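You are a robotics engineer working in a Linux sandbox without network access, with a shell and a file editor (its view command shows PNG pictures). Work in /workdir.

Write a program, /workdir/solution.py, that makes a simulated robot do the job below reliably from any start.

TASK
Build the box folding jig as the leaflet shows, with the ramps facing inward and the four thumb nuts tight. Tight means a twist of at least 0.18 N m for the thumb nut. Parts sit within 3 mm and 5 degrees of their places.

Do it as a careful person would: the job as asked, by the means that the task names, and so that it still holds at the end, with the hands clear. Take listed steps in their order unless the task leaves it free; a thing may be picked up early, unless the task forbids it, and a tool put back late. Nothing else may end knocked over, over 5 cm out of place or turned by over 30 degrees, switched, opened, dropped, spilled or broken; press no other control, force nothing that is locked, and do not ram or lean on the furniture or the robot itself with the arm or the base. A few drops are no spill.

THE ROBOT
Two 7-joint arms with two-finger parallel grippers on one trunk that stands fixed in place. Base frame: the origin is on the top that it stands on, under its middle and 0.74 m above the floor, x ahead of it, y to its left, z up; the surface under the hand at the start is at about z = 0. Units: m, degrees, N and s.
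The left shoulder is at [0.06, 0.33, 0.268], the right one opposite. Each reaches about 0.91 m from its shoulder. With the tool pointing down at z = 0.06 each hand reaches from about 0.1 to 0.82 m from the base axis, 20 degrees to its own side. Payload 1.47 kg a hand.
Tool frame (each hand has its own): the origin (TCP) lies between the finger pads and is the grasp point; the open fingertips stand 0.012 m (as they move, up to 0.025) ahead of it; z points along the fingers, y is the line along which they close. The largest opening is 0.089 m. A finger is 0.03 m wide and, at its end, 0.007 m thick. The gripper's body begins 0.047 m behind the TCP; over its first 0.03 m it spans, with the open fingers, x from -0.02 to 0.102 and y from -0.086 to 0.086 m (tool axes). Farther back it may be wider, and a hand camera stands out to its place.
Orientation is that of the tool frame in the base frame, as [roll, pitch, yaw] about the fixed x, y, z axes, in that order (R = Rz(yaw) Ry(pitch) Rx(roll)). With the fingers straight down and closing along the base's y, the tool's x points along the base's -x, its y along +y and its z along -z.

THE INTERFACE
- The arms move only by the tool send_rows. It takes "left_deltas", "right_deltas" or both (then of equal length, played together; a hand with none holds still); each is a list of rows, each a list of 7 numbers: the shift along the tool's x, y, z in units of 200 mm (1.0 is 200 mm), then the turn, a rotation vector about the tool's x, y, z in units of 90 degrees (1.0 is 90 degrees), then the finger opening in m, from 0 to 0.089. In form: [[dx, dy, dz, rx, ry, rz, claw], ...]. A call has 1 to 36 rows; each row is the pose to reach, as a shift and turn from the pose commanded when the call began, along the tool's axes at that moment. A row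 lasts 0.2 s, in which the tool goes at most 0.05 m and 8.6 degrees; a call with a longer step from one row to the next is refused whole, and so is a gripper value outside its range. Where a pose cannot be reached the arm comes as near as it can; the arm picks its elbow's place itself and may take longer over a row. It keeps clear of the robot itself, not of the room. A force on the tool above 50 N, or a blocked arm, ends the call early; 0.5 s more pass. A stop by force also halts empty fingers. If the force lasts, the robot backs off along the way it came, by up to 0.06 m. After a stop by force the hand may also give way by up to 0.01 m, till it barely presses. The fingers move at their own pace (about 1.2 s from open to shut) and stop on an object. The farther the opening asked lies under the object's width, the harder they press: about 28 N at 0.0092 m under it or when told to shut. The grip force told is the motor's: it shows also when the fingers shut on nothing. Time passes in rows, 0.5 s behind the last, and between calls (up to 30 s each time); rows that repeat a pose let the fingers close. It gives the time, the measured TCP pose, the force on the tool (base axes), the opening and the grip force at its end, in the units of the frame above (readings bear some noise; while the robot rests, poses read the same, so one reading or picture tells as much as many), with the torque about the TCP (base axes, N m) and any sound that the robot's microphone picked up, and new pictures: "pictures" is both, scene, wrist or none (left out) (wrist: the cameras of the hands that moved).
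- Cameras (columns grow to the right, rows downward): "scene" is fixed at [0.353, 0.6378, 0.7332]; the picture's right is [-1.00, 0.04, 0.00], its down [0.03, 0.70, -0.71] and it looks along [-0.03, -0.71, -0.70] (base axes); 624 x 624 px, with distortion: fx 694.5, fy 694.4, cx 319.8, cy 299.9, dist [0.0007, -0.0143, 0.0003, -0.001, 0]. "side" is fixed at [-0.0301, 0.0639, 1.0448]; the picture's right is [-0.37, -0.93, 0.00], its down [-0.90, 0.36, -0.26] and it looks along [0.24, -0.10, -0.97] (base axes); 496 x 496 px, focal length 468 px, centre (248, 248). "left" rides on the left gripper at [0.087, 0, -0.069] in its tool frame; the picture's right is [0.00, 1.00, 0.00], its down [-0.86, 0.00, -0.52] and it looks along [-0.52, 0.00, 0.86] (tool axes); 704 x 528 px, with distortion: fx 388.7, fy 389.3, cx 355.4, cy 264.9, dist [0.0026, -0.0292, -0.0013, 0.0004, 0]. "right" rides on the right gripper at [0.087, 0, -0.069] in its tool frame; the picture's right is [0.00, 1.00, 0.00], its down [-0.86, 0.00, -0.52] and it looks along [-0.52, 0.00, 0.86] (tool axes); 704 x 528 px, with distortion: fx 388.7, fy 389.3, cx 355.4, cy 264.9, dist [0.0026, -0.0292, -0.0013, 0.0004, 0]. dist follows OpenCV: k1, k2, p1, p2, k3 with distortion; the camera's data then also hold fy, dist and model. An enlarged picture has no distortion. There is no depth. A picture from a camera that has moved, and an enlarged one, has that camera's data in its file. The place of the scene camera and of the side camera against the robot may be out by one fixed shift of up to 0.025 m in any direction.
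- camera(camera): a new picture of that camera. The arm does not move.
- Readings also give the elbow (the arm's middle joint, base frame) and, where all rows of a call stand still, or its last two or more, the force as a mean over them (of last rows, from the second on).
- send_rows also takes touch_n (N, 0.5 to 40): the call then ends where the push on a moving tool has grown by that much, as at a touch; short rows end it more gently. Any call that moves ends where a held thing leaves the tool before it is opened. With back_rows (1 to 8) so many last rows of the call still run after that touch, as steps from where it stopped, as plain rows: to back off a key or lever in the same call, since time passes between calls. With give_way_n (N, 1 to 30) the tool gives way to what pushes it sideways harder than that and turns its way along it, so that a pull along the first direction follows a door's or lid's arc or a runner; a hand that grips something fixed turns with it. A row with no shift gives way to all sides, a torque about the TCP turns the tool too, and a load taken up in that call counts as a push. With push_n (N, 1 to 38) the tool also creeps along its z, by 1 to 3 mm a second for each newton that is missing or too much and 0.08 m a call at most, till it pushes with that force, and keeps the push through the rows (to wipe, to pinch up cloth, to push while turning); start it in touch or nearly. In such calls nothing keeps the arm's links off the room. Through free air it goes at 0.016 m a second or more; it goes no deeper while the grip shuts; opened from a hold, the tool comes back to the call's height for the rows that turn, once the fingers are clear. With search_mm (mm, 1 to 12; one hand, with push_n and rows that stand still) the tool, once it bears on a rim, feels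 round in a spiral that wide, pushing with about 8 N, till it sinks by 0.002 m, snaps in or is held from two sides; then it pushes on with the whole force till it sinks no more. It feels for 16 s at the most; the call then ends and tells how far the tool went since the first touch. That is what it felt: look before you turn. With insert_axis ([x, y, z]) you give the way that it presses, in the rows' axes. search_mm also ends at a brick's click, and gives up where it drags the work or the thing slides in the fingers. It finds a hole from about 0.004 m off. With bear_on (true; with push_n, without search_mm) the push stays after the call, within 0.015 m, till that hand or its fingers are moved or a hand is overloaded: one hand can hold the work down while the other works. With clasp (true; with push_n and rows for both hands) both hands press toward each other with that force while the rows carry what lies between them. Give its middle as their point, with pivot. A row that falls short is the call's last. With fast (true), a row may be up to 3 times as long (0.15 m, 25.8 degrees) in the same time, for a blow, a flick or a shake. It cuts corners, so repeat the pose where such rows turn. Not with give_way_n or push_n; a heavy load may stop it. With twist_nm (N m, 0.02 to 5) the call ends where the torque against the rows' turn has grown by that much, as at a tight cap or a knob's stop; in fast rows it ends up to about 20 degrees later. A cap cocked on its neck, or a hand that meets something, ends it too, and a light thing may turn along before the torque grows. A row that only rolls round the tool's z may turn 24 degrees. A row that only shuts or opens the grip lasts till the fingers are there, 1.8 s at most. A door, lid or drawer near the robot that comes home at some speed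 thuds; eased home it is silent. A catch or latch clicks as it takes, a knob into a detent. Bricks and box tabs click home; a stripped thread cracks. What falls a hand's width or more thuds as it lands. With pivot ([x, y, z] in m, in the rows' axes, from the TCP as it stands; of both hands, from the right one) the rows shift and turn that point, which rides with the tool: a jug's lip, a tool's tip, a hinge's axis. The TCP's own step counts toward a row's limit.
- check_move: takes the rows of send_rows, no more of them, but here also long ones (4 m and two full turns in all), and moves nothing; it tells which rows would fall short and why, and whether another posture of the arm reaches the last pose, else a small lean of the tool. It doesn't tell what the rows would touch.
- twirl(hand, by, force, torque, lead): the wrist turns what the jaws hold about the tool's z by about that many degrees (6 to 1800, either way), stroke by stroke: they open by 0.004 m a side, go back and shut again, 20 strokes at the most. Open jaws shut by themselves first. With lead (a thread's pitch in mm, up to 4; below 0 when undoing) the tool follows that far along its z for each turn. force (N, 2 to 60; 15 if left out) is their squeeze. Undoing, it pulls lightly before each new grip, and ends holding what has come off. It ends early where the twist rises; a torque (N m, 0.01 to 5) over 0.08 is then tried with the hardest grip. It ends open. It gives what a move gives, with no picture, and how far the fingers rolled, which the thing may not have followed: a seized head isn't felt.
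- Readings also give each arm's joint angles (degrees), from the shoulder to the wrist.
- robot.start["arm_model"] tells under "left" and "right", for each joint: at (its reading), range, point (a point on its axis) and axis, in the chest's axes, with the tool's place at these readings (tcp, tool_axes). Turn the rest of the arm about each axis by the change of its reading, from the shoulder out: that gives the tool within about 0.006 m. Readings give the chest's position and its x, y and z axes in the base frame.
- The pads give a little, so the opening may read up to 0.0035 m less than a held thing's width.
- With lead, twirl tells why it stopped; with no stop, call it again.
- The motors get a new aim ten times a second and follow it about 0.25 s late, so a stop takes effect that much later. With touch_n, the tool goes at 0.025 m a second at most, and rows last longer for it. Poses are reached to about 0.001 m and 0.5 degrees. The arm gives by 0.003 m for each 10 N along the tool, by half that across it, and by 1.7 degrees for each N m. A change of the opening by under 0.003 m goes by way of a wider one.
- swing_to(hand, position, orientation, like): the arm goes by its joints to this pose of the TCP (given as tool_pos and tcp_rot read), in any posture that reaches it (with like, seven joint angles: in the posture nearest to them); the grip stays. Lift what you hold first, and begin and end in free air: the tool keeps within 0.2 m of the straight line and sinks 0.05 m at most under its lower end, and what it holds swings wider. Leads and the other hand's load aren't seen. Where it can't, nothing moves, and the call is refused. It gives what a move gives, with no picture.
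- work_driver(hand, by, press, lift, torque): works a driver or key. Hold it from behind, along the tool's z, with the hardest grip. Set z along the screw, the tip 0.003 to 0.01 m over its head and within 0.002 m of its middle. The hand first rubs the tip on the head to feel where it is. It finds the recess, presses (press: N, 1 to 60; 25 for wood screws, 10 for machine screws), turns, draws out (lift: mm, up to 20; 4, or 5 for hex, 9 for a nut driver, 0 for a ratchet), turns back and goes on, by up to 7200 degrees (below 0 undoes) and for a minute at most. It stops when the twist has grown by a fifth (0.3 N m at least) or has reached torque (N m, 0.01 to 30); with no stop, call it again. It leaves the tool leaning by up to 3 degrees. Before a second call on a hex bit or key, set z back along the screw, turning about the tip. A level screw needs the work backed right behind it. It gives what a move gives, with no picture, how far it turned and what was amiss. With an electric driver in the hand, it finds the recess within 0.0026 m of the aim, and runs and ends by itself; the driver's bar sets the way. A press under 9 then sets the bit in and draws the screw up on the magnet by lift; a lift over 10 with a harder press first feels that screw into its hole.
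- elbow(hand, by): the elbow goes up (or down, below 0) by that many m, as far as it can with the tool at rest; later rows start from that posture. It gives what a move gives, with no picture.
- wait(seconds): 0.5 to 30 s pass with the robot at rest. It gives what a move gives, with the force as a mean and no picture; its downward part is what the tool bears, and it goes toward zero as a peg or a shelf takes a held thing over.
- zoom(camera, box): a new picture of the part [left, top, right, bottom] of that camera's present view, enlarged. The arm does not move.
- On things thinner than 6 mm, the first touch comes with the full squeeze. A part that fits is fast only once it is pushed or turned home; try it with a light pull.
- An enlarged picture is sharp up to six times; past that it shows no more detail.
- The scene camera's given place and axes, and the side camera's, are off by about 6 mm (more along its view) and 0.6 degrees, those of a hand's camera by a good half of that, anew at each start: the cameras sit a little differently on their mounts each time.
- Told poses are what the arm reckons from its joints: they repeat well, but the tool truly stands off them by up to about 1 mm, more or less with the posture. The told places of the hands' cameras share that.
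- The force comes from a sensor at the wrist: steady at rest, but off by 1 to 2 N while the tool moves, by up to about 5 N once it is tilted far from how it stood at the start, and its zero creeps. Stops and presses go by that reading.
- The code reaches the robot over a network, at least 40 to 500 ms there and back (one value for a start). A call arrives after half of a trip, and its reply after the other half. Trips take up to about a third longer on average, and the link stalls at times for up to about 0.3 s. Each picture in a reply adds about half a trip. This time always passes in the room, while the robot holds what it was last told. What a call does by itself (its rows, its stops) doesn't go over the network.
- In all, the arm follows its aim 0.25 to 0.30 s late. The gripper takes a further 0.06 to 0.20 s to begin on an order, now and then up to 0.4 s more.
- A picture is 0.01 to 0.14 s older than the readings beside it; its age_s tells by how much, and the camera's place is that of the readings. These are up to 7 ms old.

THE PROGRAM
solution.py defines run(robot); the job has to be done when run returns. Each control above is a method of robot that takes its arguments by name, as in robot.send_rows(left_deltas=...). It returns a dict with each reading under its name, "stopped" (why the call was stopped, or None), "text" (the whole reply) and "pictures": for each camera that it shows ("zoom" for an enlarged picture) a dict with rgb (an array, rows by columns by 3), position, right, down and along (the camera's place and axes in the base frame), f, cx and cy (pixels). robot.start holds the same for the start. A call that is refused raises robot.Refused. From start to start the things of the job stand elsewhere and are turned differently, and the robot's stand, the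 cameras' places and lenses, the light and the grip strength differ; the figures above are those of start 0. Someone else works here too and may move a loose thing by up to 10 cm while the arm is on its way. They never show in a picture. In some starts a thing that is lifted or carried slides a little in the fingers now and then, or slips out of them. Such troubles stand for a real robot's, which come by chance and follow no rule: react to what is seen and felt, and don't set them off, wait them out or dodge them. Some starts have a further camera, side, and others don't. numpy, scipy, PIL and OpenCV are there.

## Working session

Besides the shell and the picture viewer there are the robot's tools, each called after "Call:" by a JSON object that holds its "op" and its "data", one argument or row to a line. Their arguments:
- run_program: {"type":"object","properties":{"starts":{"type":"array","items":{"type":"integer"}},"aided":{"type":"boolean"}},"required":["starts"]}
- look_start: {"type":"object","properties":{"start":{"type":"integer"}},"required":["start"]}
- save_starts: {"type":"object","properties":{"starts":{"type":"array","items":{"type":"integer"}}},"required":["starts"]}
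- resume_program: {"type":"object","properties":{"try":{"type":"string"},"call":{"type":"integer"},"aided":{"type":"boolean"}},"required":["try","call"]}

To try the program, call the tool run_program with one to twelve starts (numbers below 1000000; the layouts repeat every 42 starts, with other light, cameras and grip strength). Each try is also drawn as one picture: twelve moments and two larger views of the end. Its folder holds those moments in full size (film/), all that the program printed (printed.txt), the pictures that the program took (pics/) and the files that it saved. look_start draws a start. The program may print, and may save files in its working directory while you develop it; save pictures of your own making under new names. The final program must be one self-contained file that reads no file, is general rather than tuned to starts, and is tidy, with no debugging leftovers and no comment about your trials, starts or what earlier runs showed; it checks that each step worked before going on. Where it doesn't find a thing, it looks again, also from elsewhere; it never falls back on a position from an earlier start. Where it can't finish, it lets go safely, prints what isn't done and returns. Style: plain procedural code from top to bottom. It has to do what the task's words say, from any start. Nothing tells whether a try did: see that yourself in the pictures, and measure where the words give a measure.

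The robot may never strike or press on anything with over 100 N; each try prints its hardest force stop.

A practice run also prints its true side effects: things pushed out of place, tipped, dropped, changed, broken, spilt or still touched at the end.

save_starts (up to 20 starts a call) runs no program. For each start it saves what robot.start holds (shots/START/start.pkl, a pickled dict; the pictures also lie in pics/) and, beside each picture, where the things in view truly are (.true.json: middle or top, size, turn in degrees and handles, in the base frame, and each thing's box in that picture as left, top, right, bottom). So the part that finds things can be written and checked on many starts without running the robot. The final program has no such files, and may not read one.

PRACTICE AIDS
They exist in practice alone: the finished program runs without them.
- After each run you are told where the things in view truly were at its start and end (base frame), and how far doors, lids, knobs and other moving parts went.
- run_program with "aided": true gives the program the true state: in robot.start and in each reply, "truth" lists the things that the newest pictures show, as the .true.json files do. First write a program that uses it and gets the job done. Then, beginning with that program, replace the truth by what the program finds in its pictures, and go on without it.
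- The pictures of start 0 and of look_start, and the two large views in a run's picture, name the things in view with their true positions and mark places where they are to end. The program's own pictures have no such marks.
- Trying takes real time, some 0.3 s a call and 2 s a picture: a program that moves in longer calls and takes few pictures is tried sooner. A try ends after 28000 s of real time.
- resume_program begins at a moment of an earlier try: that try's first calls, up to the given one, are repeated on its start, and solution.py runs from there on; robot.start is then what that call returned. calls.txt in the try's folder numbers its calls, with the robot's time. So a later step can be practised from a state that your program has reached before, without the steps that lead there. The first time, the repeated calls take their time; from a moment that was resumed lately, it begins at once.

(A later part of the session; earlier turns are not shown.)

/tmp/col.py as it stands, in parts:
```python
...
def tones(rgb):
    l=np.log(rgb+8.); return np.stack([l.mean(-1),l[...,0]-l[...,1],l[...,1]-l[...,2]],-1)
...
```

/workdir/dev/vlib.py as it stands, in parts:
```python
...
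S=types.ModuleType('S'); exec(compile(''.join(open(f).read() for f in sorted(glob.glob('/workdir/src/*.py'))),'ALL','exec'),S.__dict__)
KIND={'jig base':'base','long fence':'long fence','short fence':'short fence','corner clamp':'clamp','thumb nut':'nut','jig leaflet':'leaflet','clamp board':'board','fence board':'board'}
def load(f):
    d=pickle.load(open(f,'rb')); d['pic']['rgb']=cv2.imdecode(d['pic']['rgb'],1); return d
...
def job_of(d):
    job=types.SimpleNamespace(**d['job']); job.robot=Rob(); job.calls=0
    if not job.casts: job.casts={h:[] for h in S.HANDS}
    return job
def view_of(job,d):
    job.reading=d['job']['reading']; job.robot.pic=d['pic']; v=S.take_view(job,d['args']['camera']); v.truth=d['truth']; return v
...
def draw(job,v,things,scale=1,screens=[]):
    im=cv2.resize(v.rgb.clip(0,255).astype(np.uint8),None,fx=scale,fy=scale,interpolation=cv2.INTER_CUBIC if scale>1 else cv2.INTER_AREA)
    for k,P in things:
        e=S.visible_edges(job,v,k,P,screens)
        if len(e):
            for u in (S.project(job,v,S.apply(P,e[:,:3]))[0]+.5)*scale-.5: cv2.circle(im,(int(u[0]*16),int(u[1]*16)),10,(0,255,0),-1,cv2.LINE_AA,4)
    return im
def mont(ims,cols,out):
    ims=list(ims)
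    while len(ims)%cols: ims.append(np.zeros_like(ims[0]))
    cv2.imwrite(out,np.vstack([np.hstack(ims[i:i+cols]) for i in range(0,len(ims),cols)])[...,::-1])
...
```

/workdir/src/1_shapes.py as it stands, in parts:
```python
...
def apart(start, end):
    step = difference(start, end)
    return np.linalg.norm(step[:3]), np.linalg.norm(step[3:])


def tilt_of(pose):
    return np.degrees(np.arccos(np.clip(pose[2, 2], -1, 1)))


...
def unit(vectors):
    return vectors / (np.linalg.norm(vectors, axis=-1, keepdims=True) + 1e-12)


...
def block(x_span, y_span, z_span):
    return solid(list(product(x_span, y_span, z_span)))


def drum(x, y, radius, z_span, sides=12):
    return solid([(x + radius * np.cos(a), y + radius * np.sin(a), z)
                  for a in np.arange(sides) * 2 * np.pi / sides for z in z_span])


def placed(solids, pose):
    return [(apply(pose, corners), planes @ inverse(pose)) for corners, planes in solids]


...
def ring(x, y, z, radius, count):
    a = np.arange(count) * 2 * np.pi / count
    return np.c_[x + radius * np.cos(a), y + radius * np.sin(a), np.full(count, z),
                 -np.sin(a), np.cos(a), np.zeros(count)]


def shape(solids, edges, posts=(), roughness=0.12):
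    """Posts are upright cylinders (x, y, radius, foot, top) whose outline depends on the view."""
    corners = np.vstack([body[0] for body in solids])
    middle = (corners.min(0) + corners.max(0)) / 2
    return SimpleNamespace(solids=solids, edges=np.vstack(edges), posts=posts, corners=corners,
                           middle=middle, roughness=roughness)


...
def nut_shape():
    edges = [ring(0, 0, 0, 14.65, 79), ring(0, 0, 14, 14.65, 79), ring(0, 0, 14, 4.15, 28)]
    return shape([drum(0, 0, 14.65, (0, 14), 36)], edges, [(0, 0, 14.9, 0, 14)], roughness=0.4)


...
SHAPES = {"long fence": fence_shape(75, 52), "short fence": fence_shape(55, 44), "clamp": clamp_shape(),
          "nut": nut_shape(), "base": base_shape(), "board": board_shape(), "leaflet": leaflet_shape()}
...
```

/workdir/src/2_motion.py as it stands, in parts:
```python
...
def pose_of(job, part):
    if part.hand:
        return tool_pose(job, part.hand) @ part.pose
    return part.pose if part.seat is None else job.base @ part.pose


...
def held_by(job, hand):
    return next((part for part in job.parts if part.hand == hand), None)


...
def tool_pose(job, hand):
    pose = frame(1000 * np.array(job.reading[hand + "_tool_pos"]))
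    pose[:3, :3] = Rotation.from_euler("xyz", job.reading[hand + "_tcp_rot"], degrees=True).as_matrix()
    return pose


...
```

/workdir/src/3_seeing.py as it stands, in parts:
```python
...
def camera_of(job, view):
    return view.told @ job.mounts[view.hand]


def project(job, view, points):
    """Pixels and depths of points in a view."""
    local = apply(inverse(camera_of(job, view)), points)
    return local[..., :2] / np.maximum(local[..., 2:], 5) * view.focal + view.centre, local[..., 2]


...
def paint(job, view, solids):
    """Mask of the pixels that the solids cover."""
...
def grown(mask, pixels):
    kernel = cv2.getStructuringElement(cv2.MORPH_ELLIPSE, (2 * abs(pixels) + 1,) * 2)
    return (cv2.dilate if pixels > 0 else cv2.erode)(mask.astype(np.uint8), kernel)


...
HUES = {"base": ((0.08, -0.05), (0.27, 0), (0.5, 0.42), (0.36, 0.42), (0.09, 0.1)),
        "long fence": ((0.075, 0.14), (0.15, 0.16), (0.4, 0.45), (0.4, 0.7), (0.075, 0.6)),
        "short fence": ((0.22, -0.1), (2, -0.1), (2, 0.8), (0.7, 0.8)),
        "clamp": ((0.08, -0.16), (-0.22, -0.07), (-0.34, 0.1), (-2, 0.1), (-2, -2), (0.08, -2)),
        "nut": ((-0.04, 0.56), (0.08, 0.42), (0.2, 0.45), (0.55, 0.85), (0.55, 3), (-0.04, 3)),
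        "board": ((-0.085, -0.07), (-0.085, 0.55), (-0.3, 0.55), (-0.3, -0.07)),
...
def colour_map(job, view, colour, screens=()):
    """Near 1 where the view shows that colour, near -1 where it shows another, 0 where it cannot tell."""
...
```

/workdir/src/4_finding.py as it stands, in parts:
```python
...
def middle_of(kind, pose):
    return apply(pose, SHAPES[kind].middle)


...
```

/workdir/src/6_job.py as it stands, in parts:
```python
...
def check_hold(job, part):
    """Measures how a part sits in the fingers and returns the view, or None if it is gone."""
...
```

```bash
cd /workdir && grep -n -A22 "pick_up nu\[ 269.7" runs/011_start4/log.txt | cut -c1-200
```

```text
308:> pick_up nu[ 269.7 -502.9   15. ] y-0 t0 right cost 2.8 grip 0.0
309-#201 swing r t=429.0 [439.0, -446.7, 201.3] [-140.0, 25.4, -122.9] F [-0.4, 0.0, 0.2] Tz 0.0 w 88.5 q [1, -28, -7, 162, 84, -3, 40] off 1  [354]
310-#202 swing r t=431.7 [269.2, -502.5, 105.0] [-179.9, -0.1, -44.8] F [-0.2, -0.3, 0.0] Tz -0.01 w 88.5 q [-38, -29, -2, 166, -1, 43, 6] off 1  [355]
311-#203 camera right [1.4/357]
312-  < locate nu loose q0.82 [-1.7  1.6 -1.9  2.6  2.9 -0. ]
313-  < look_again nu[ 269.4 -502.6   15. ] y-0 t0
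314-#204 send_ r t=440.1 [270.1, -502.3, 105.1] [-179.9, -0.2, -44.9] F [-0.1, -0.2, 0.0] Tz -0.01 w 88.5   [368]
315-#205 send_ r t=442.2 [270.1, -502.3, 105.1] [-179.9, -0.2, -44.9] F [-0.1, -0.3, -0.1] Tz -0.01 w 45.3   [369]
316-#206 send_ r t=446.1 [269.4, -502.4, 35.3] [-179.9, -0.1, -44.9] F [-0.2, -0.3, -0.1] Tz -0.01 w 45.3   [371]
317-#207 send_ r t=448.2 [269.4, -502.4, 35.4] [-179.9, -0.2, -44.9] F [-0.3, -0.1, 0.3] Tz 0.0 w 30.0   [372]
318-#208 send_ r t=450.2 [268.8, -501.9, 105.1] [-179.9, -0.1, -44.9] F [-0.2, -0.1, -0.7] Tz -0.01 w 30.0   [374]
319-#209 camera right [1.1/375]
320-  < locate nu held q0.73 [ 9.8 -0.9 -7.7 -0.1 -7.6 -0. ]
321-> fit_in_place nu[ 263.2 -495.    77.3] y135 t8 in r
322-#210 swing r t=453.2 [386.5, -310.5, 138.0] [-179.6, -3.9, 4.2] F [-0.3, -0.4, -0.6] Tz -0.01 w 30.0 q [4, -23, -1, 157, 0, 43, -1] off 0  [377]
323-#211 swing r t=455.1 [323.9, -52.8, 169.6] [179.8, -7.4, 53.4] F [-0.3, -0.3, -0.4] Tz -0.01 w 30.0 q [45, -17, 1, 147, 2, 43, -8] off 1  [378]
324-#212 camera right [1.5/380]
325-  < locate nu held q0.77 [-5.5  1.6  5.1  0.   2.9  0. ]
326-  < fit base s0.72 [-1.   0.5 -0.1  0.2]
327-#213 send_ r t=457.1 [325.0, -53.5, 170.3] [179.8, -7.4, 53.3] F [-0.3, -0.4, -0.6] Tz -0.02 w 30.0   [381]
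328-#214 camera right [1.1/382]
329-  < locate nu held q0.76 [-0.5 -0.8 -0.1  0.1  0.8  0. ]
330-> fit_in_place nu[325.2 -53.3 146.6] y-127 t4 in r
```

```bash
cd /workdir && cat > dev/held.py <<'EOF'
import sys; sys.path.insert(0,'/workdir/dev')
from vlib import *
def crop(job,v,im,P,kind,sc,r=90):
    u=S.project(job,v,S.middle_of(kind,P))[0]*sc
    M=np.float32([[1,0,r*sc-u[0]],[0,1,r*sc-u[1]]]); return cv2.warpAffine(im,M,(2*r*sc,2*r*sc))
if __name__=='__main__':
    ims=[]
    for n in sys.argv[2:]:
        d=load(f'{sys.argv[1]}/v{int(n):04d}.pkl'); job=job_of(d); v=view_of(job,d)
        p=S.held_by(job,v.hand); P0=S.pose_of(job,p); job.robot.pic=d['pic']
        S.check_hold(job,p); P1=S.pose_of(job,p)
        tr=[t for t in d['truth'] if KIND.get(t['name'])==p.kind]; t=min(tr,key=lambda t:np.linalg.norm(np.array(t['centre'])*1000-P0[:3,3]))
        print(n,S.middle_of(p.kind,P0),S.middle_of(p.kind,P1),np.array(t['centre'])*1000,t.get('size'))
        ims+=[crop(job,v,draw(job,v,[(p.kind,P)],3),P0,p.kind,3,75) for P in(P0,P1)]
    mont(ims,2,'/tmp/o.png')
EOF
python3 dev/held.py runs/011_start4 209 212
```

```text
209 [ 268.85 -501.9    85.1 ] [ 263.27 -495.09   77.41] [ 270. -503.   85.] [0.03, 0.03, 0.014]
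212 [320.13 -56.51 140.92] [324.4  -53.47 145.81] [327. -51. 150.] [0.03, 0.03, 0.014]
```

View /tmp/o.png

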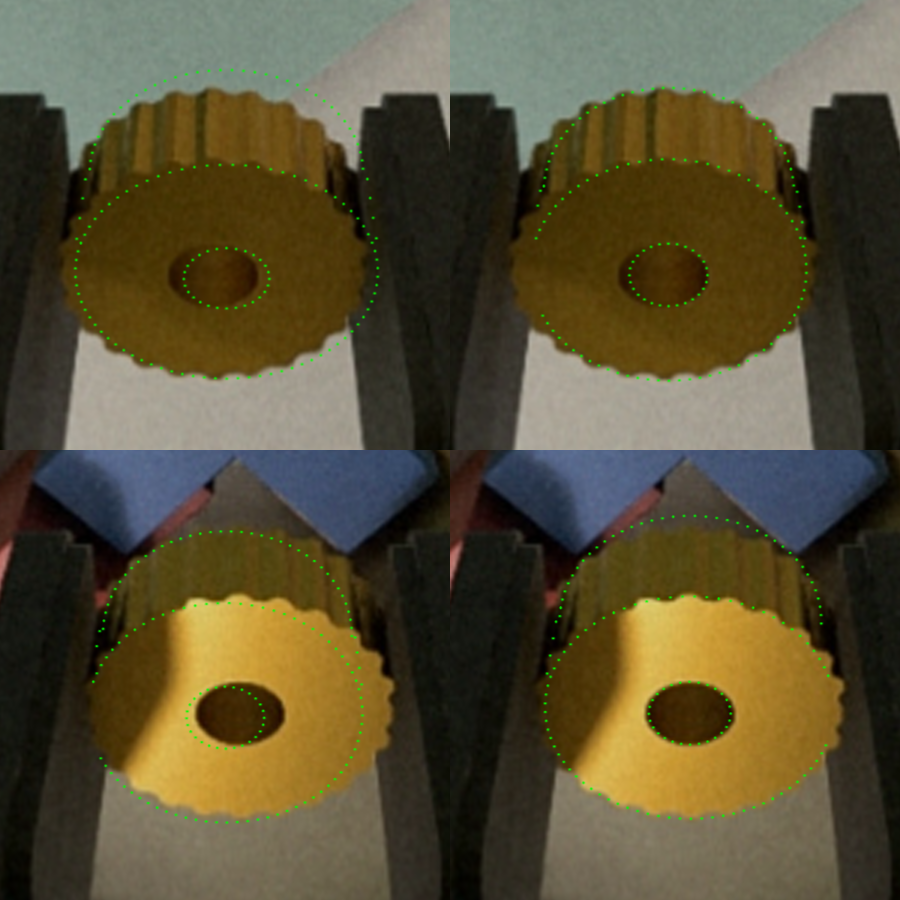

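```bash
cd /workdir && grep -n -A14 "pick_up nu\[ 347.9" runs/011_start4/log.txt | grep camera | cut -c1-100; cat > dev/nutcrop.py <<'EOF'
import sys; sys.path.insert(0,'/workdir/dev')
from vlib import *
from held import crop
out=[]
for f in sorted(glob.glob('runs/011_start4/v*.pkl')):
    d=load(f); job=job_of(d); v=view_of(job,d)
    for t in d['truth']:
        if t['name']=='thumb nut':
            c=np.array(t['centre'])*1000; u,z=S.project(job,v,c); eye=S.camera_of(job,v)[:3,3]
            el=np.degrees(np.arcsin(S.unit(eye-c)[2]))
            if 40<u[0]<660 and 40<u[1]<490 and z<260: out.append((el+z/10,f,u,z,el,v.rgb.astype(np.uint8)))
out.sort(key=lambda e:e[0]); ims=[]
for _,f,u,z,el,rgb in out[:12]:
    print(f,z,el); s=z/55
    ims.append(cv2.warpAffine(rgb,np.float32([[s,0,150-s*u[0]],[0,s,150-s*u[1]]]),(300,300),flags=cv2.INTER_CUBIC))
mont(ims,4,'/tmp/o.png')
EOF
python3 dev/nutcrop.py
```

```text
512-#318 camera right [0.9/631]
520-#324 camera right [1.0/641]
runs/011_start4/v0352.pkl 119.17969953253146 -15.952679396375878
runs/011_start4/v0334.pkl 120.27531890056999 22.12233903595644
runs/011_start4/v0336.pkl 120.35771147806246 22.15868706552285
runs/011_start4/v0348.pkl 119.70631104811555 23.433297560795243
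runs/011_start4/v0344.pkl 119.79491459056126 23.538734138777578
runs/011_start4/v0340.pkl 120.14491354881054 23.91749874176884
runs/011_start4/v0332.pkl 119.72713126897713 23.985453975320517
runs/011_start4/v0338.pkl 120.09447409638688 23.984143305044935
runs/011_start4/v0342.pkl 120.05466506648264 24.052580153523255
runs/011_start4/v0328.pkl 120.18286502138913 24.046139344866166
runs/011_start4/v0346.pkl 120.47520768753284 24.04891332866711
runs/011_start4/v0330.pkl 120.60636285395226 24.230955845837915
```

View /tmp/o.png

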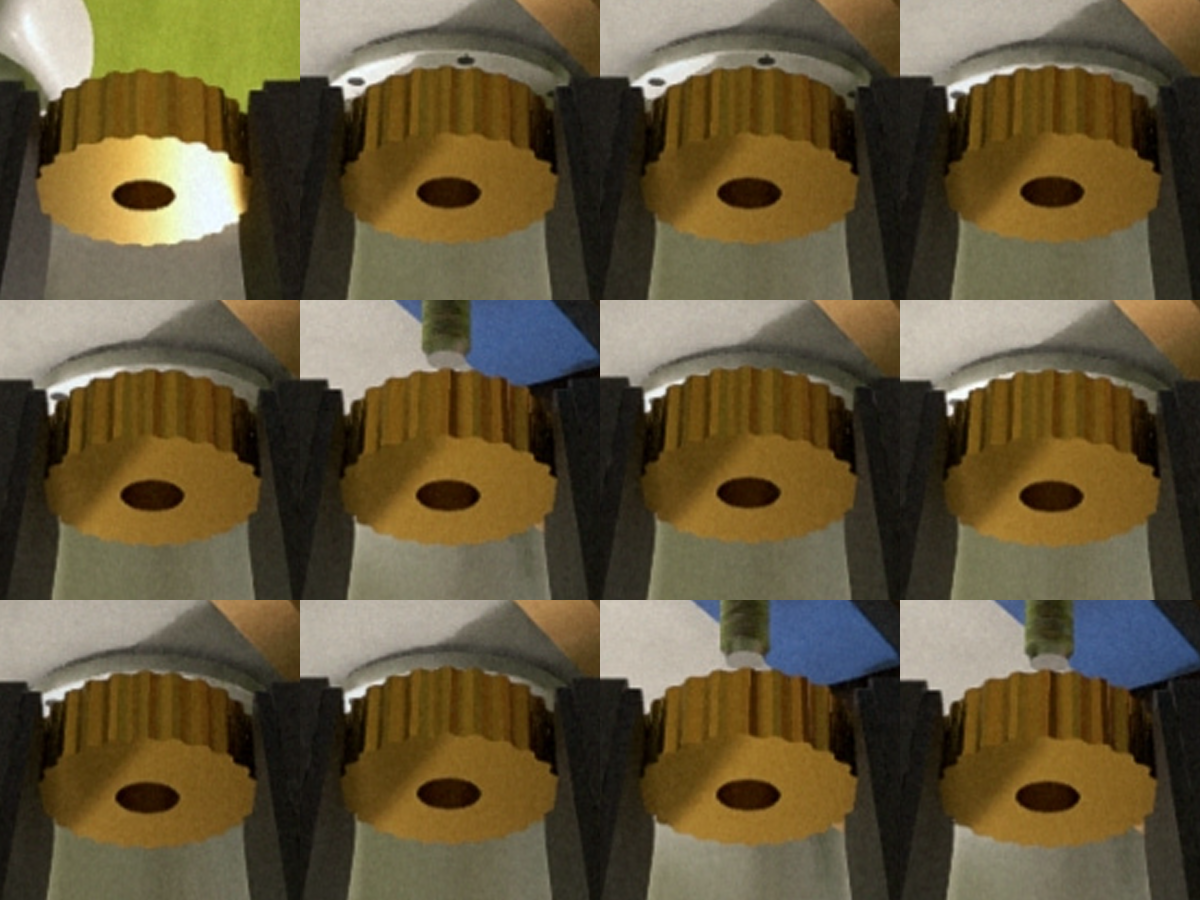

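```bash
cd /workdir && cat > dev/nutcrop.py <<'EOF'
import sys; sys.path.insert(0,'/workdir/dev')
from vlib import *
out=[]
for f in sorted(glob.glob('runs/011_start4/v*.pkl')+glob.glob('runs/011_start29/v*.pkl')):
    d=load(f); job=job_of(d); job.robot.pic=d['pic']
    p=d['pic']; R=np.c_[p['right'],p['down'],p['along']]; eye=np.array(p['position'])*1000
    for t in d['truth']:
        if t['name']=='thumb nut':
            c=np.array(t['centre'])*1000; l=(c-eye)@R; z=l[2]; u=l[:2]/z*p['f']+(p['cx'],p['cy'])
            el=np.degrees(np.arcsin(S.unit(eye-c)[2]))
            tip=np.linalg.norm(c-(348,-520,12))<8
            if 30<u[0]<670 and 30<u[1]<500 and 135<z<300: out.append((el+z/10-100*tip,f,u,z,el,p['rgb']))
out.sort(key=lambda e:e[0]); ims=[]
for _,f,u,z,el,rgb in out[:4]+[o for o in out if o[0]>20][:8]:
    print(f,round(z),round(el)); s=z/55
    ims.append(cv2.warpAffine(rgb,np.float32([[-s,0,150+s*u[0]],[0,-s,150+s*u[1]]]),(300,300),flags=cv2.INTER_CUBIC))
mont(ims,4,'/tmp/o.png')
EOF
python3 dev/nutcrop.py
```

```text
runs/011_start4/v0146.pkl 298 27
runs/011_start4/v0159.pkl 192 47
runs/011_start4/v0153.pkl 192 47
runs/011_start4/v0231.pkl 164 52
runs/011_start4/v0290.pkl 183 30
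runs/011_start4/v0284.pkl 174 33
runs/011_start29/v0254.pkl 234 31
runs/011_start29/v0259.pkl 233 31
runs/011_start29/v0265.pkl 234 31
runs/011_start4/v0159.pkl 213 34
runs/011_start4/v0153.pkl 213 34
runs/011_start4/v0195.pkl 289 28
```

View /tmp/o.png

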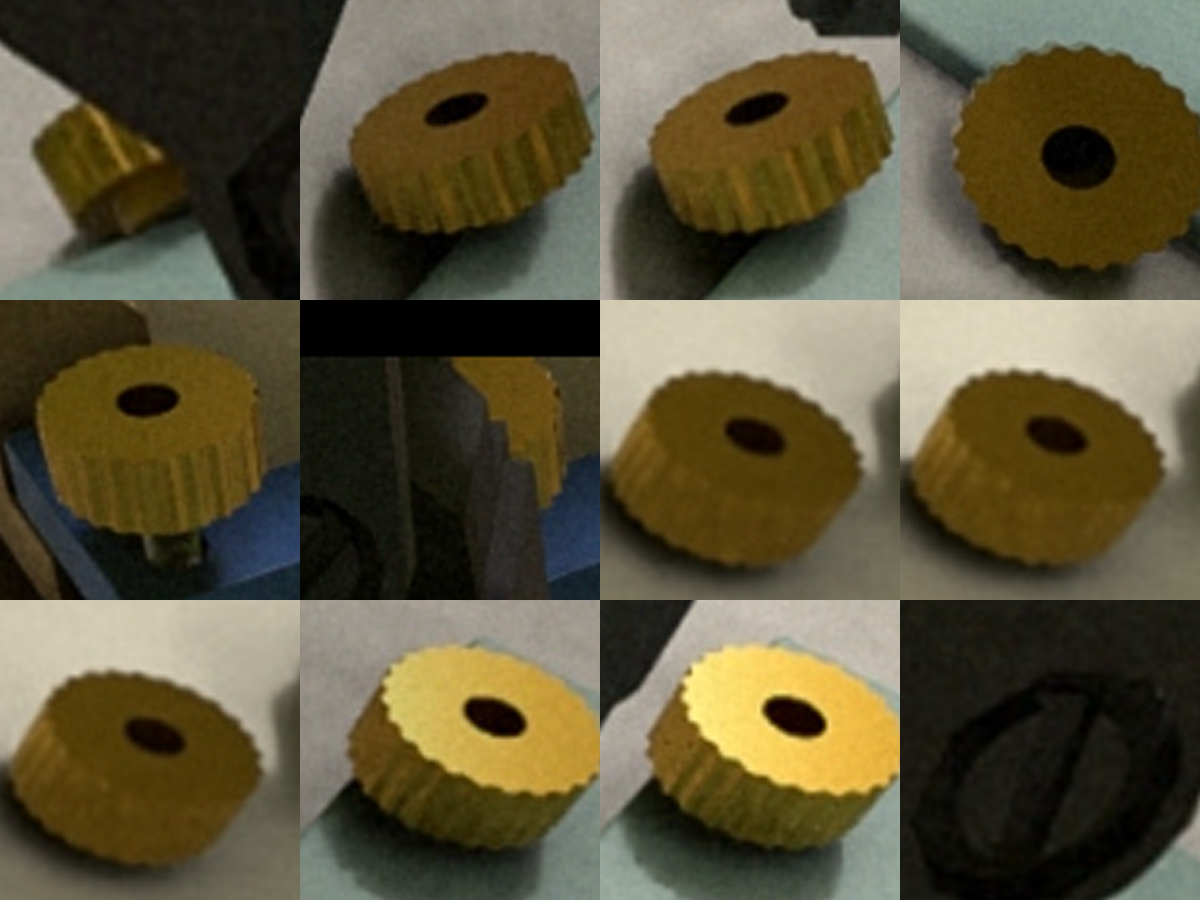

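```bash
cd /workdir && python3 - <<'EOF'
import re
f='src/1_shapes.py'; s=open(f).read()
s=s.replace('''    edges = [ring(0, 0, 0, 14.65, 79), ring(0, 0, 14, 14.65, 79), ring(0, 0, 14, 4.15, 28)]
    return shape([drum(0, 0, 14.65, (0, 14), 36)], edges, [(0, 0, 14.9, 0, 14)], roughness=0.4)''','''    """A knurled disc on a low boss."""
    edges = [ring(0, 0, 3, 14.65, 79), ring(0, 0, 14, 14.65, 79), ring(0, 0, 14, 4.15, 28)]
    return shape([drum(0, 0, 14.65, (3, 14), 36), drum(0, 0, 8, (0, 3))], edges, [(0, 0, 14.9, 3, 14)], 0.4)''')
open(f,'w').write(s)
EOF
cat > dev/heldall.py <<'EOF'
import sys; sys.path.insert(0,'/workdir/dev')
from vlib import *
_loc=S.locate
def loc(*a,**k):
    r=_loc(*a,**k); loc.q=r[1]; return r
S.locate=loc
for folder in sys.argv[2:]:
  last=None
  for f in sorted(glob.glob(folder+'/v*.pkl')):
    d=load(f); job=job_of(d); p=S.held_by(job,d['args']['camera'])
    if not p or sys.argv[1] not in p.kind: last=None; continue
    if last is not None: p.pose=last
    job.robot.pic=d['pic']; P0=S.pose_of(job,p)
    S.check_hold(job,p); P1=S.pose_of(job,p); last=p.pose; T=S.tool_pose(job,p.hand)
    tr=[np.array(t['centre'])*1000 for t in d['truth'] or [] if KIND.get(t['name'])==p.kind]
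    if not tr: continue
    t=min(tr,key=lambda t:np.linalg.norm(t-P0[:3,3]))
    print(f[-8:-4],p.kind[:2],'q%.2f'%loc.q,'err(tool)',((S.middle_of(p.kind,P1)-t)@T[:3,:3]).round(1),'tilt %.0f'%S.tilt_of(P1),'chg %.0f'%S.apart(P0,P1)[1])
EOF
python3 dev/heldall.py nut runs/011_start4 | head -70
```

```text
0209 nu q0.83 err(tool) [-1.9 -1.1  0.3] tilt 1 chg 1
0212 nu q0.87 err(tool) [ 0.1 -0.5  0.2] tilt 6 chg 1
0214 nu q0.86 err(tool) [ 0.4 -0.4 -0.2] tilt 6 chg 0
0216 nu q0.85 err(tool) [-0.  -0.6  0.8] tilt 3 chg 0
0218 nu q0.86 err(tool) [-0.8 -0.6  0.1] tilt 1 chg 0
0221 nu q0.85 err(tool) [ 0.3 -0.4  0.8] tilt 1 chg 0
0223 nu q0.83 err(tool) [ 0.2 -0.1  0.1] tilt 0 chg 0
0237 nu q0.84 err(tool) [-2.1 -1.3  1.6] tilt 2 chg 2
0239 nu q0.83 err(tool) [-0.7 -0.2  1.6] tilt 6 chg 0
0241 nu q0.84 err(tool) [-0.5 -0.   1.5] tilt 6 chg 0
0243 nu q0.85 err(tool) [-0.1 -0.   1.1] tilt 4 chg 0
0245 nu q0.83 err(tool) [-0.6 -0.2  0.7] tilt 4 chg 0
0248 nu q0.85 err(tool) [-1.1  0.5  1.3] tilt 3 chg 0
0250 nu q0.83 err(tool) [-1.1  0.4  1. ] tilt 3 chg 0
0264 nu q0.84 err(tool) [-0.3 -0.  -0. ] tilt 1 chg 1
0266 nu q0.84 err(tool) [-1.  -0.3  0.6] tilt 0 chg 1
0268 nu q0.67 err(tool) [-0.5 -0.7  0.4] tilt 0 chg 0
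0271 nu q0.84 err(tool) [-1.2 -0.7  0.4] tilt 1 chg 0
0273 nu q0.77 err(tool) [-0.7 -0.5  0.7] tilt 0 chg 0
0277 nu q0.84 err(tool) [-0.8 -0.5 -0.1] tilt 4 chg 4
0279 nu q0.77 err(tool) [-0.  -1.   0.4] tilt 1 chg 1
0284 nu q0.86 err(tool) [-0.4 -0.4  0.4] tilt 1 chg 0
0296 nu q0.85 err(tool) [-0.1 -0.5  0.7] tilt 2 chg 3
0299 nu q0.79 err(tool) [-0.3 -0.1  0.7] tilt 3 chg 1
0301 nu q0.78 err(tool) [-0.   0.2  0.6] tilt 3 chg 1
0303 nu q0.78 err(tool) [-1.   1.   0.3] tilt 29 chg 0
0305 nu q0.79 err(tool) [-1.2  0.2  0.8] tilt 29 chg 0
0308 nu q0.78 err(tool) [-1.4  0.7  0.4] tilt 29 chg 0
0310 nu q0.79 err(tool) [-0.3  1.1  0.2] tilt 28 chg 0
0324 nu q0.83 err(tool) [-1.5 -0.   1.7] tilt 41 chg 0
0328 nu q0.78 err(tool) [-1.1 -0.2  0.9] tilt 9 chg 1
0330 nu q0.83 err(tool) [-1.1 -0.3  0.6] tilt 8 chg 1
0332 nu q0.79 err(tool) [-1.  -0.1  0.9] tilt 9 chg 1
0334 nu q0.83 err(tool) [-0.3 -0.1  0.1] tilt 9 chg 1
0336 nu q0.84 err(tool) [-0.2  0.   0.1] tilt 8 chg 1
0338 nu q0.80 err(tool) [-0.7  0.2 -0.3] tilt 9 chg 3
0340 nu q0.84 err(tool) [-1.6 -0.3  1.3] tilt 9 chg 1
0342 nu q0.79 err(tool) [-1.3 -0.3  0.2] tilt 10 chg 1
0344 nu q0.78 err(tool) [ 2.   0.5 -4.5] tilt 12 chg 2
0346 nu q0.69 err(tool) [ 4.1 -0.1 -4.6] tilt 2 chg 10
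0348 nu q0.79 err(tool) [ 2.9  0.2 -3.5] tilt 5 chg 2
0352 nu q0.57 err(tool) [ 1.7  0.1 -3.7] tilt 47 chg 2
0363 nu q0.86 err(tool) [-2.4 -0.8  2.8] tilt 24 chg 2
0382 nu q0.84 err(tool) [-2.3 -0.5  0.6] tilt 0 chg 0
0384 nu q0.84 err(tool) [-3.1 -0.   1.2] tilt 1 chg 1
0386 nu q0.84 err(tool) [-3.1 -0.6  0.4] tilt 1 chg 0
0388 nu q0.84 err(tool) [-2.2 -0.1  0.3] tilt 6 chg 0
0390 nu q0.84 err(tool) [-2.4 -0.6  0.3] tilt 6 chg 0
```

```bash
cd /workdir && cat runs/01[01]_*/log.txt | grep REFUSED | sed 's/.*\] //' | sort | uniq -c; cat dev/refus.py; grep -v "^#" runs/011_start29/log.txt | grep "^>\|STUCK\|FAIL\|GONE\|NOT\|SLIP" | cut -c1-120 | uniq -c | head -50
```

```text
    142 it found no way there; nothing moved
import sys,re; sys.path.insert(0,'/workdir/dev'); from vlib import *
def events(folder):
    d=load(sorted(glob.glob(folder+'/v*.pkl'))[0]); job=job_of(d); q={h:S.posture_of(job,h) for h in S.HANDS}; w={h:89 for h in S.HANDS}
    for l in open(folder+'/log.txt'):
        m=re.match(r'#(\d+) (swing|send_|twirl) (\w) t=\S+ (\[.*?\]) (\[.*?\]).* w (\S+)',l)
        if m:
            h='left' if m[3]=='l' else 'right'; w[h]=float(m[6])
            if m[2]=='swing': n=np.array(eval(re.search(r'q (\[.*?\])',l)[1]),float); yield job,int(m[1]),h,q[h],n,q[S.OTHER[h]],w[h],'STOP' if 'stopped' in l else 'ok'; q[h]=n
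            else:
                T=S.frame(eval(m[4])); T[:3,:3]=S.Rotation.from_euler('xyz',eval(m[5]),degrees=True).as_matrix(); q[h]=S.solve_arm(job.arms[h],[T],[q[h]],20)[0][0]
        m=re.match(r'#(\d+) REFUSED swing_to \[(.*?)\] \[(.*?)\]',l)
        if m:
            p=np.array(m[2].split(),float); n=np.array(m[3].split(),float); h=min(S.HANDS,key=lambda h:np.linalg.norm(S.arm_at(job.arms[h],n)[0][0,:3,3]-p))
            yield job,int(m[1]),h,q[h],n,q[S.OTHER[h]],w[h],'REF'
if __name__=='__main__':
  seen=set(); oks=[]
  for f in sys.argv[1:]:
    for job,c,h,a,b,o,w,res in events(f):
        P=np.linspace(a,b,21); C,r=S.arm_balls(job.arms[h],P); O,_=S.arm_balls(job.arms[S.OTHER[h]],o); T=S.arm_at(job.arms[h],P)[0]
        g=[S.ball_gap(C[:,4:],r[4:],O,r).min(),S.gap_to(S.TRUNK[:3],C[:,4:],r[4:]+150).min()+150,S.ball_gap(C[:,12:],r[12:],C[:,:6],r[:6]).min()]
        key=(h,tuple((b/14).round()))
        if res=='ok': oks.append(g)
        elif key not in seen and not(f.endswith('t1') and 275<c<450):
            seen.add(key); print(f[-2:],c,res,h[0],a.astype(int).tolist(),b.astype(int).tolist(),T[-1,:3,3].astype(int).tolist(),'w%d'%w,'other/mast/self',np.round(g).astype(int).tolist())
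  print('ok',np.sort(oks,0)[:8].round().T); print(job.arms['left'].low,job.arms['left'].high)
      1 > pick_up lo[333.8 384.1  34. ] y-90 t0 left cost 0.9 grip 0.0
      1   < look_again GONE
      1   < pick_up FAILED
      1 > pick_up lo[547.8 480.5  14.1] y-83 t92 left cost 34.6 grip 3.5
      1 > put_aside lo[551.7 479.9  86.2] y-83 t92 in l
      1 > hand_over lo[551.7 479.9  86.2] y-83 t92 in l
      1 > fit_in_place lo[372.3 -59.7 258.8] y-150 t45 in r
      1 > search SEARCH ('long fence',)
      1 > pick_up lo[333.9 384.4  34. ] y-90 t0 left cost 1.4 grip 0.0
      1   < look_again GONE
      1   < pick_up FAILED
      1 > search SEARCH ('long fence',)
      1 > pick_up lo[333.9 384.3  34. ] y-90 t0 left cost 1.8 grip 0.0
      1   < look_again GONE
      1   < pick_up FAILED
      1 > search SEARCH ('long fence',)
      1 > pick_up lo[333.8 384.2  34. ] y-90 t0 left cost 1.8 grip 0.0
      1   < look_again GONE
      1   < pick_up FAILED
      1 > pick_up lo[338.3 320.   30.7] y-90 t172 right cost 30.0 grip 3.6
      1   < look_again GONE
      1   < pick_up FAILED
      1 > pick_up lo[333.5 375.9  36.5] y90 t176 left cost 29.2 grip 3.6
      1   < look_again GONE
      1   < pick_up FAILED
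      1 > pick_up lo[333.3 359.2  30.9] y-90 t176 left cost 28.8 grip 3.6
      1   < look_again GONE
      1   < pick_up FAILED
      1 > search SEARCH ('long fence',)
      1 > pick_up lo[333.9 384.3  34. ] y-90 t0 left cost 1.9 grip 0.0
      1   < look_again GONE
      1   < pick_up FAILED
      1 > search SEARCH ('long fence',)
      1 > pick_up lo[333.7 384.1  34. ] y-90 t0 left cost 1.8 grip 0.0
      1   < look_again GONE
      1   < pick_up FAILED
      1 > search SEARCH ('long fence',)
      1 > pick_up lo[333.8 384.2  34. ] y-90 t0 left cost 1.8 grip 0.0
      1   < look_again GONE
      1   < pick_up FAILED
      1 > pick_up lo[338.1 319.5  30.6] y-90 t172 right cost 29.6 grip 0.0
      1   < look_again GONE
      1   < pick_up FAILED
      1 > pick_up lo[333.4 384.7  34. ] y-90 t0 left cost 1.7 grip 0.0
      1   < look_again GONE
      1   < pick_up FAILED
      1 > search SEARCH ('long fence',)
      1 > pick_up lo[333.8 384.2  34. ] y-90 t0 left cost 1.8 grip 0.0
      1   < look_again GONE
      1   < pick_up FAILED
```

```bash
cd /workdir && grep -B2 "GONE" runs/011_start29/log.txt | head -8| cut -c1-100;  grep -B2 "GONE" runs/011_start1/log.txt | head -8| cut -c1-100; cat > dev/cm.py <<'EOF'
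import sys; sys.path.insert(0,'/workdir/dev')
from vlib import *
ims=[]; kind=sys.argv[1]
for a in sys.argv[2:]:
    fo,n=a.split(':'); d=load(f'runs/{fo}/v{int(n):04d}.pkl'); job=job_of(d); v=view_of(job,d)
    im=draw(job,v,[(p.kind,S.pose_of(job,p)) for p in job.parts if p.kind==kind]+([('base',job.base)] if kind=='base' else []))
    m=S.colour_map(job,v,kind); ims+=[im,np.dstack([(127+127*m).astype(np.uint8)]*3)]
    print(np.median(job.casts[v.hand],0))
    for p in job.parts:
        if p.kind==kind:
            k=S.grown(S.paint(job,v,S.placed(S.SHAPES[kind].solids,S.pose_of(job,p))),-3)>0
            if k.any(): print(np.percentile(v.tones[k]-np.median(job.casts[v.hand],0),[10,30,50,70,90],axis=0).T)
mont(ims,2,'/tmp/o.png')
EOF
A=$(grep -B2 "GONE" runs/011_start29/log.txt | head -1| sed 's/#\([0-9]*\).*/\1/'); B=$(grep -B2 "GONE" runs/011_start1/log.txt | head -1| sed 's/#\([0-9]*\).*/\1/'); python3 dev/cm.py "long fence" 011_start29:$A 011_start1:$B
```

```text
  < locate lo loose q0.42 [-0.6  0.6  1.  -0.1  0.7 -0.2]
  < locate lo loose q0.38 [  -2.4  -17.2   48.4  125.4 -126.1    2. ]
  < look_again GONE
--
  < locate lo loose q0.40 [-0.   0.2  1.1 -0.1  0.7 -0.1]
  < locate lo loose q0.39 [ -2.1 -18.2  47.7 126.8 126.2  -2.9]
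  < look_again GONE
--
  < locate lo loose q0.43 [-0.2 -0.2  1.  -0.1  0.9 -0.4]
  < locate lo loose q0.43 [ -1.4 -27.5  46.  124.2 123.8   4.3]
  < look_again GONE
--
  < locate lo loose q-0.18 [-0.5  0.5  0.1  0.5  0.6  2.5]
  < locate lo loose q0.64 [ -5.   26.2   1.2  -3.8  -3.3 -78.6]
  < look_again GONETraceback (most recent call last):
  File "/workdir/dev/cm.py", line 5, in <module>
    fo,n=a.split(':'); d=load(f'runs/{fo}/v{int(n):04d}.pkl'); job=job_of(d); v=view_of(job,d)
                                            ~~~^^^
ValueError: invalid literal for int() with base 10: ''
```

View /tmp/o.png

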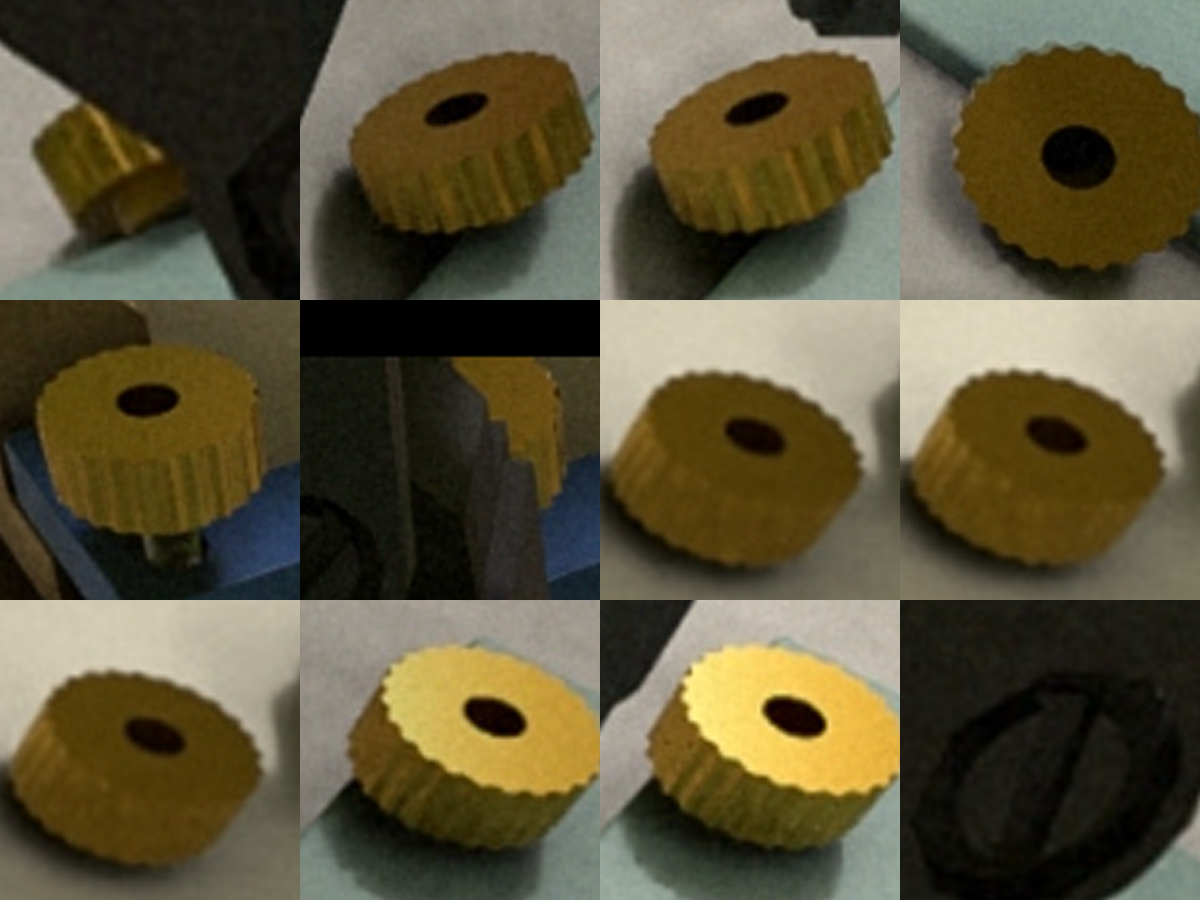

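```bash
cd /workdir && A=$(grep -B3 "GONE" runs/011_start29/log.txt | head -1| sed 's/#\([0-9]*\).*/\1/'); B=$(grep -B3 "GONE" runs/011_start1/log.txt | head -1| sed 's/#\([0-9]*\).*/\1/'); echo $A $B; python3 dev/cm.py "long fence" 011_start29:$A 011_start1:$B
```

```text
36 36
[0.04 0.13 5.29]
[[ 0.13  0.16  0.18  0.2   0.23]
 [ 0.37  0.43  0.72  0.81  0.96]
 [-1.59 -1.38 -1.28 -0.6  -0.44]]
[0.04 0.1  5.29]
[[ 0.08  0.11  0.19  0.23  0.26]
 [ 0.35  0.41  0.46  0.52  0.56]
 [-1.39 -1.23 -0.83 -0.59 -0.44]]
[[ 0.13  0.16  0.17  0.2   0.23]
 [ 0.37  0.45  0.68  0.8   0.99]
 [-1.58 -1.34 -1.23 -0.65 -0.39]]
```

View /tmp/o.png

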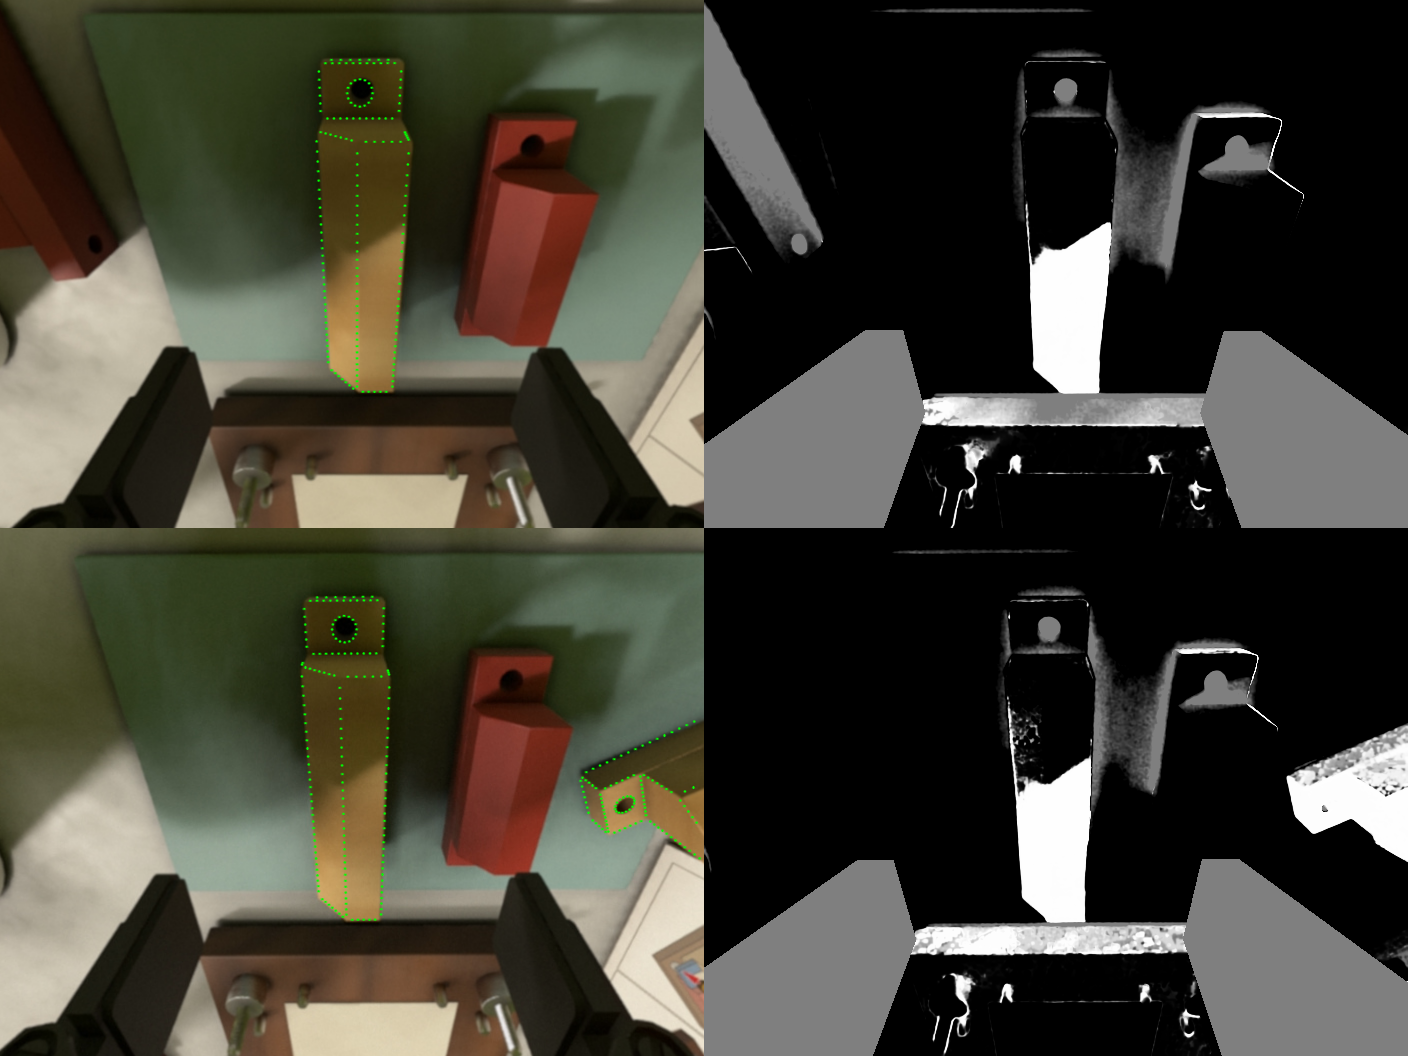

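```bash
cd /workdir && cat > dev/stats2.py <<'EOF'
import sys; sys.path.insert(0,'/workdir/dev')
from vlib import *
D={}
rng=np.random.default_rng(0)
for folder in sys.argv[1:]:
  fs=sorted(glob.glob(folder+'/v*.pkl')); prev=None
  for f in fs:
    d=load(f); job=job_of(d)
    if not job.parts: continue
    key=np.array(d['pic']['position'])
    if prev is not None and np.linalg.norm(key-prev)<.02: continue
    prev=key
    v=view_of(job,d); T=v.tones-np.median(job.casts[v.hand],0); eye=S.camera_of(job,v)[:3,3]
    lab=np.zeros(T.shape[:2],int); names=['table']
    def put(n,solids):
        m=S.paint(job,v,solids); lab[S.grown(m,4)>0]=-1; names.append(n); lab[S.grown(m,-3)>0]=len(names)-1
    put('wall',job.walls); put('x',job.leaflet+S.TRUNK); put('board',job.boards); B=S.placed(S.SHAPES['base'].solids,job.base); put('base',B[:1]); put('paper',S.placed([S.block((-80,80),(-60,60),(28,29))],job.base)); put('x',B[1:])
    tr=[(KIND.get(t['name']),np.array(t['centre'])*1000) for t in d['truth'] or [] if KIND.get(t['name']) in S.PARTS]
    for p in sorted(job.parts,key=lambda p:-np.linalg.norm(S.middle_of(p.kind,S.pose_of(job,p))-eye)):
        put(p.kind,S.placed(S.SHAPES[p.kind].solids,S.pose_of(job,p)))
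    if any(min([np.linalg.norm(S.middle_of(p.kind,S.pose_of(job,p))-c) for p in job.parts if p.kind==k]+[99])>5 for k,c in tr): continue
    put('x',v.fingers); lab[v.clear==0]=-1; lab[440:]=-1
    for i,n in enumerate(names):
        x=T[lab==i]
        if len(x)>50: D.setdefault(n,[]).append(x[rng.choice(len(x),min(len(x),400))])
D={k:np.vstack(x) for k,x in D.items()}; pickle.dump(D,open('/tmp/D2.pkl','wb')); print({k:len(x) for k,x in D.items()})
EOF
python3 dev/stats2.py runs/011_start*; cat > dev/plot2.py <<'EOF'
import sys; sys.path.insert(0,'/workdir/dev')
from vlib import *
D=pickle.load(open('/tmp/D2.pkl','rb')); ims=[]
def pan(k,a,b,ra,rb):
    x=D[k]; H=np.histogram2d(x[:,b],x[:,a],(150,130),(rb,ra))[0]; im=cv2.resize((np.log1p(H)/np.log1p(H.max())*255).astype(np.uint8),(260,300),interpolation=0); im=np.dstack([im]*3)
    f=lambda u,w:(int((u-ra[0])/(ra[1]-ra[0])*260),int((w-rb[0])/(rb[1]-rb[0])*300))
    for t in np.arange(-3,3,.5): cv2.line(im,f(ra[0],t),f(ra[1],t),(0,0,140)); cv2.putText(im,'%.1f'%t,f(ra[0],t),0,.35,(255,255,0))
    for t in np.arange(-3,3,.5 if a else .2): cv2.line(im,f(t,rb[0]),f(t,rb[1]),(0,0,140)); cv2.putText(im,'%.1f'%t,(f(t,0)[0],296),0,.35,(255,255,0))
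    if a==0:
        for n,c in(('long fence',(255,120,0)),('nut',(0,255,0)),('base',(255,0,255))): cv2.polylines(im,[np.array([f(*p) for p in S.HUES[n]])],True,c)
    cv2.putText(im,k,(90,12),0,.5,(0,255,255)); return im
K=['table','long fence','nut','base','board']
mont([pan(k,0,1,(-.35,.6),(-.3,2)) for k in K]+[pan(k,2,1,(-2.7,.4),(-.3,2)) for k in K],5,'/tmp/o.png')
EOF
python3 dev/plot2.py
```

```text
{'table': 44000, 'x': 104020, 'board': 39286, 'base': 38000, 'long fence': 58734, 'short fence': 47947, 'paper': 28541, 'nut': 20138, 'clamp': 34008, 'wall': 2000}
```

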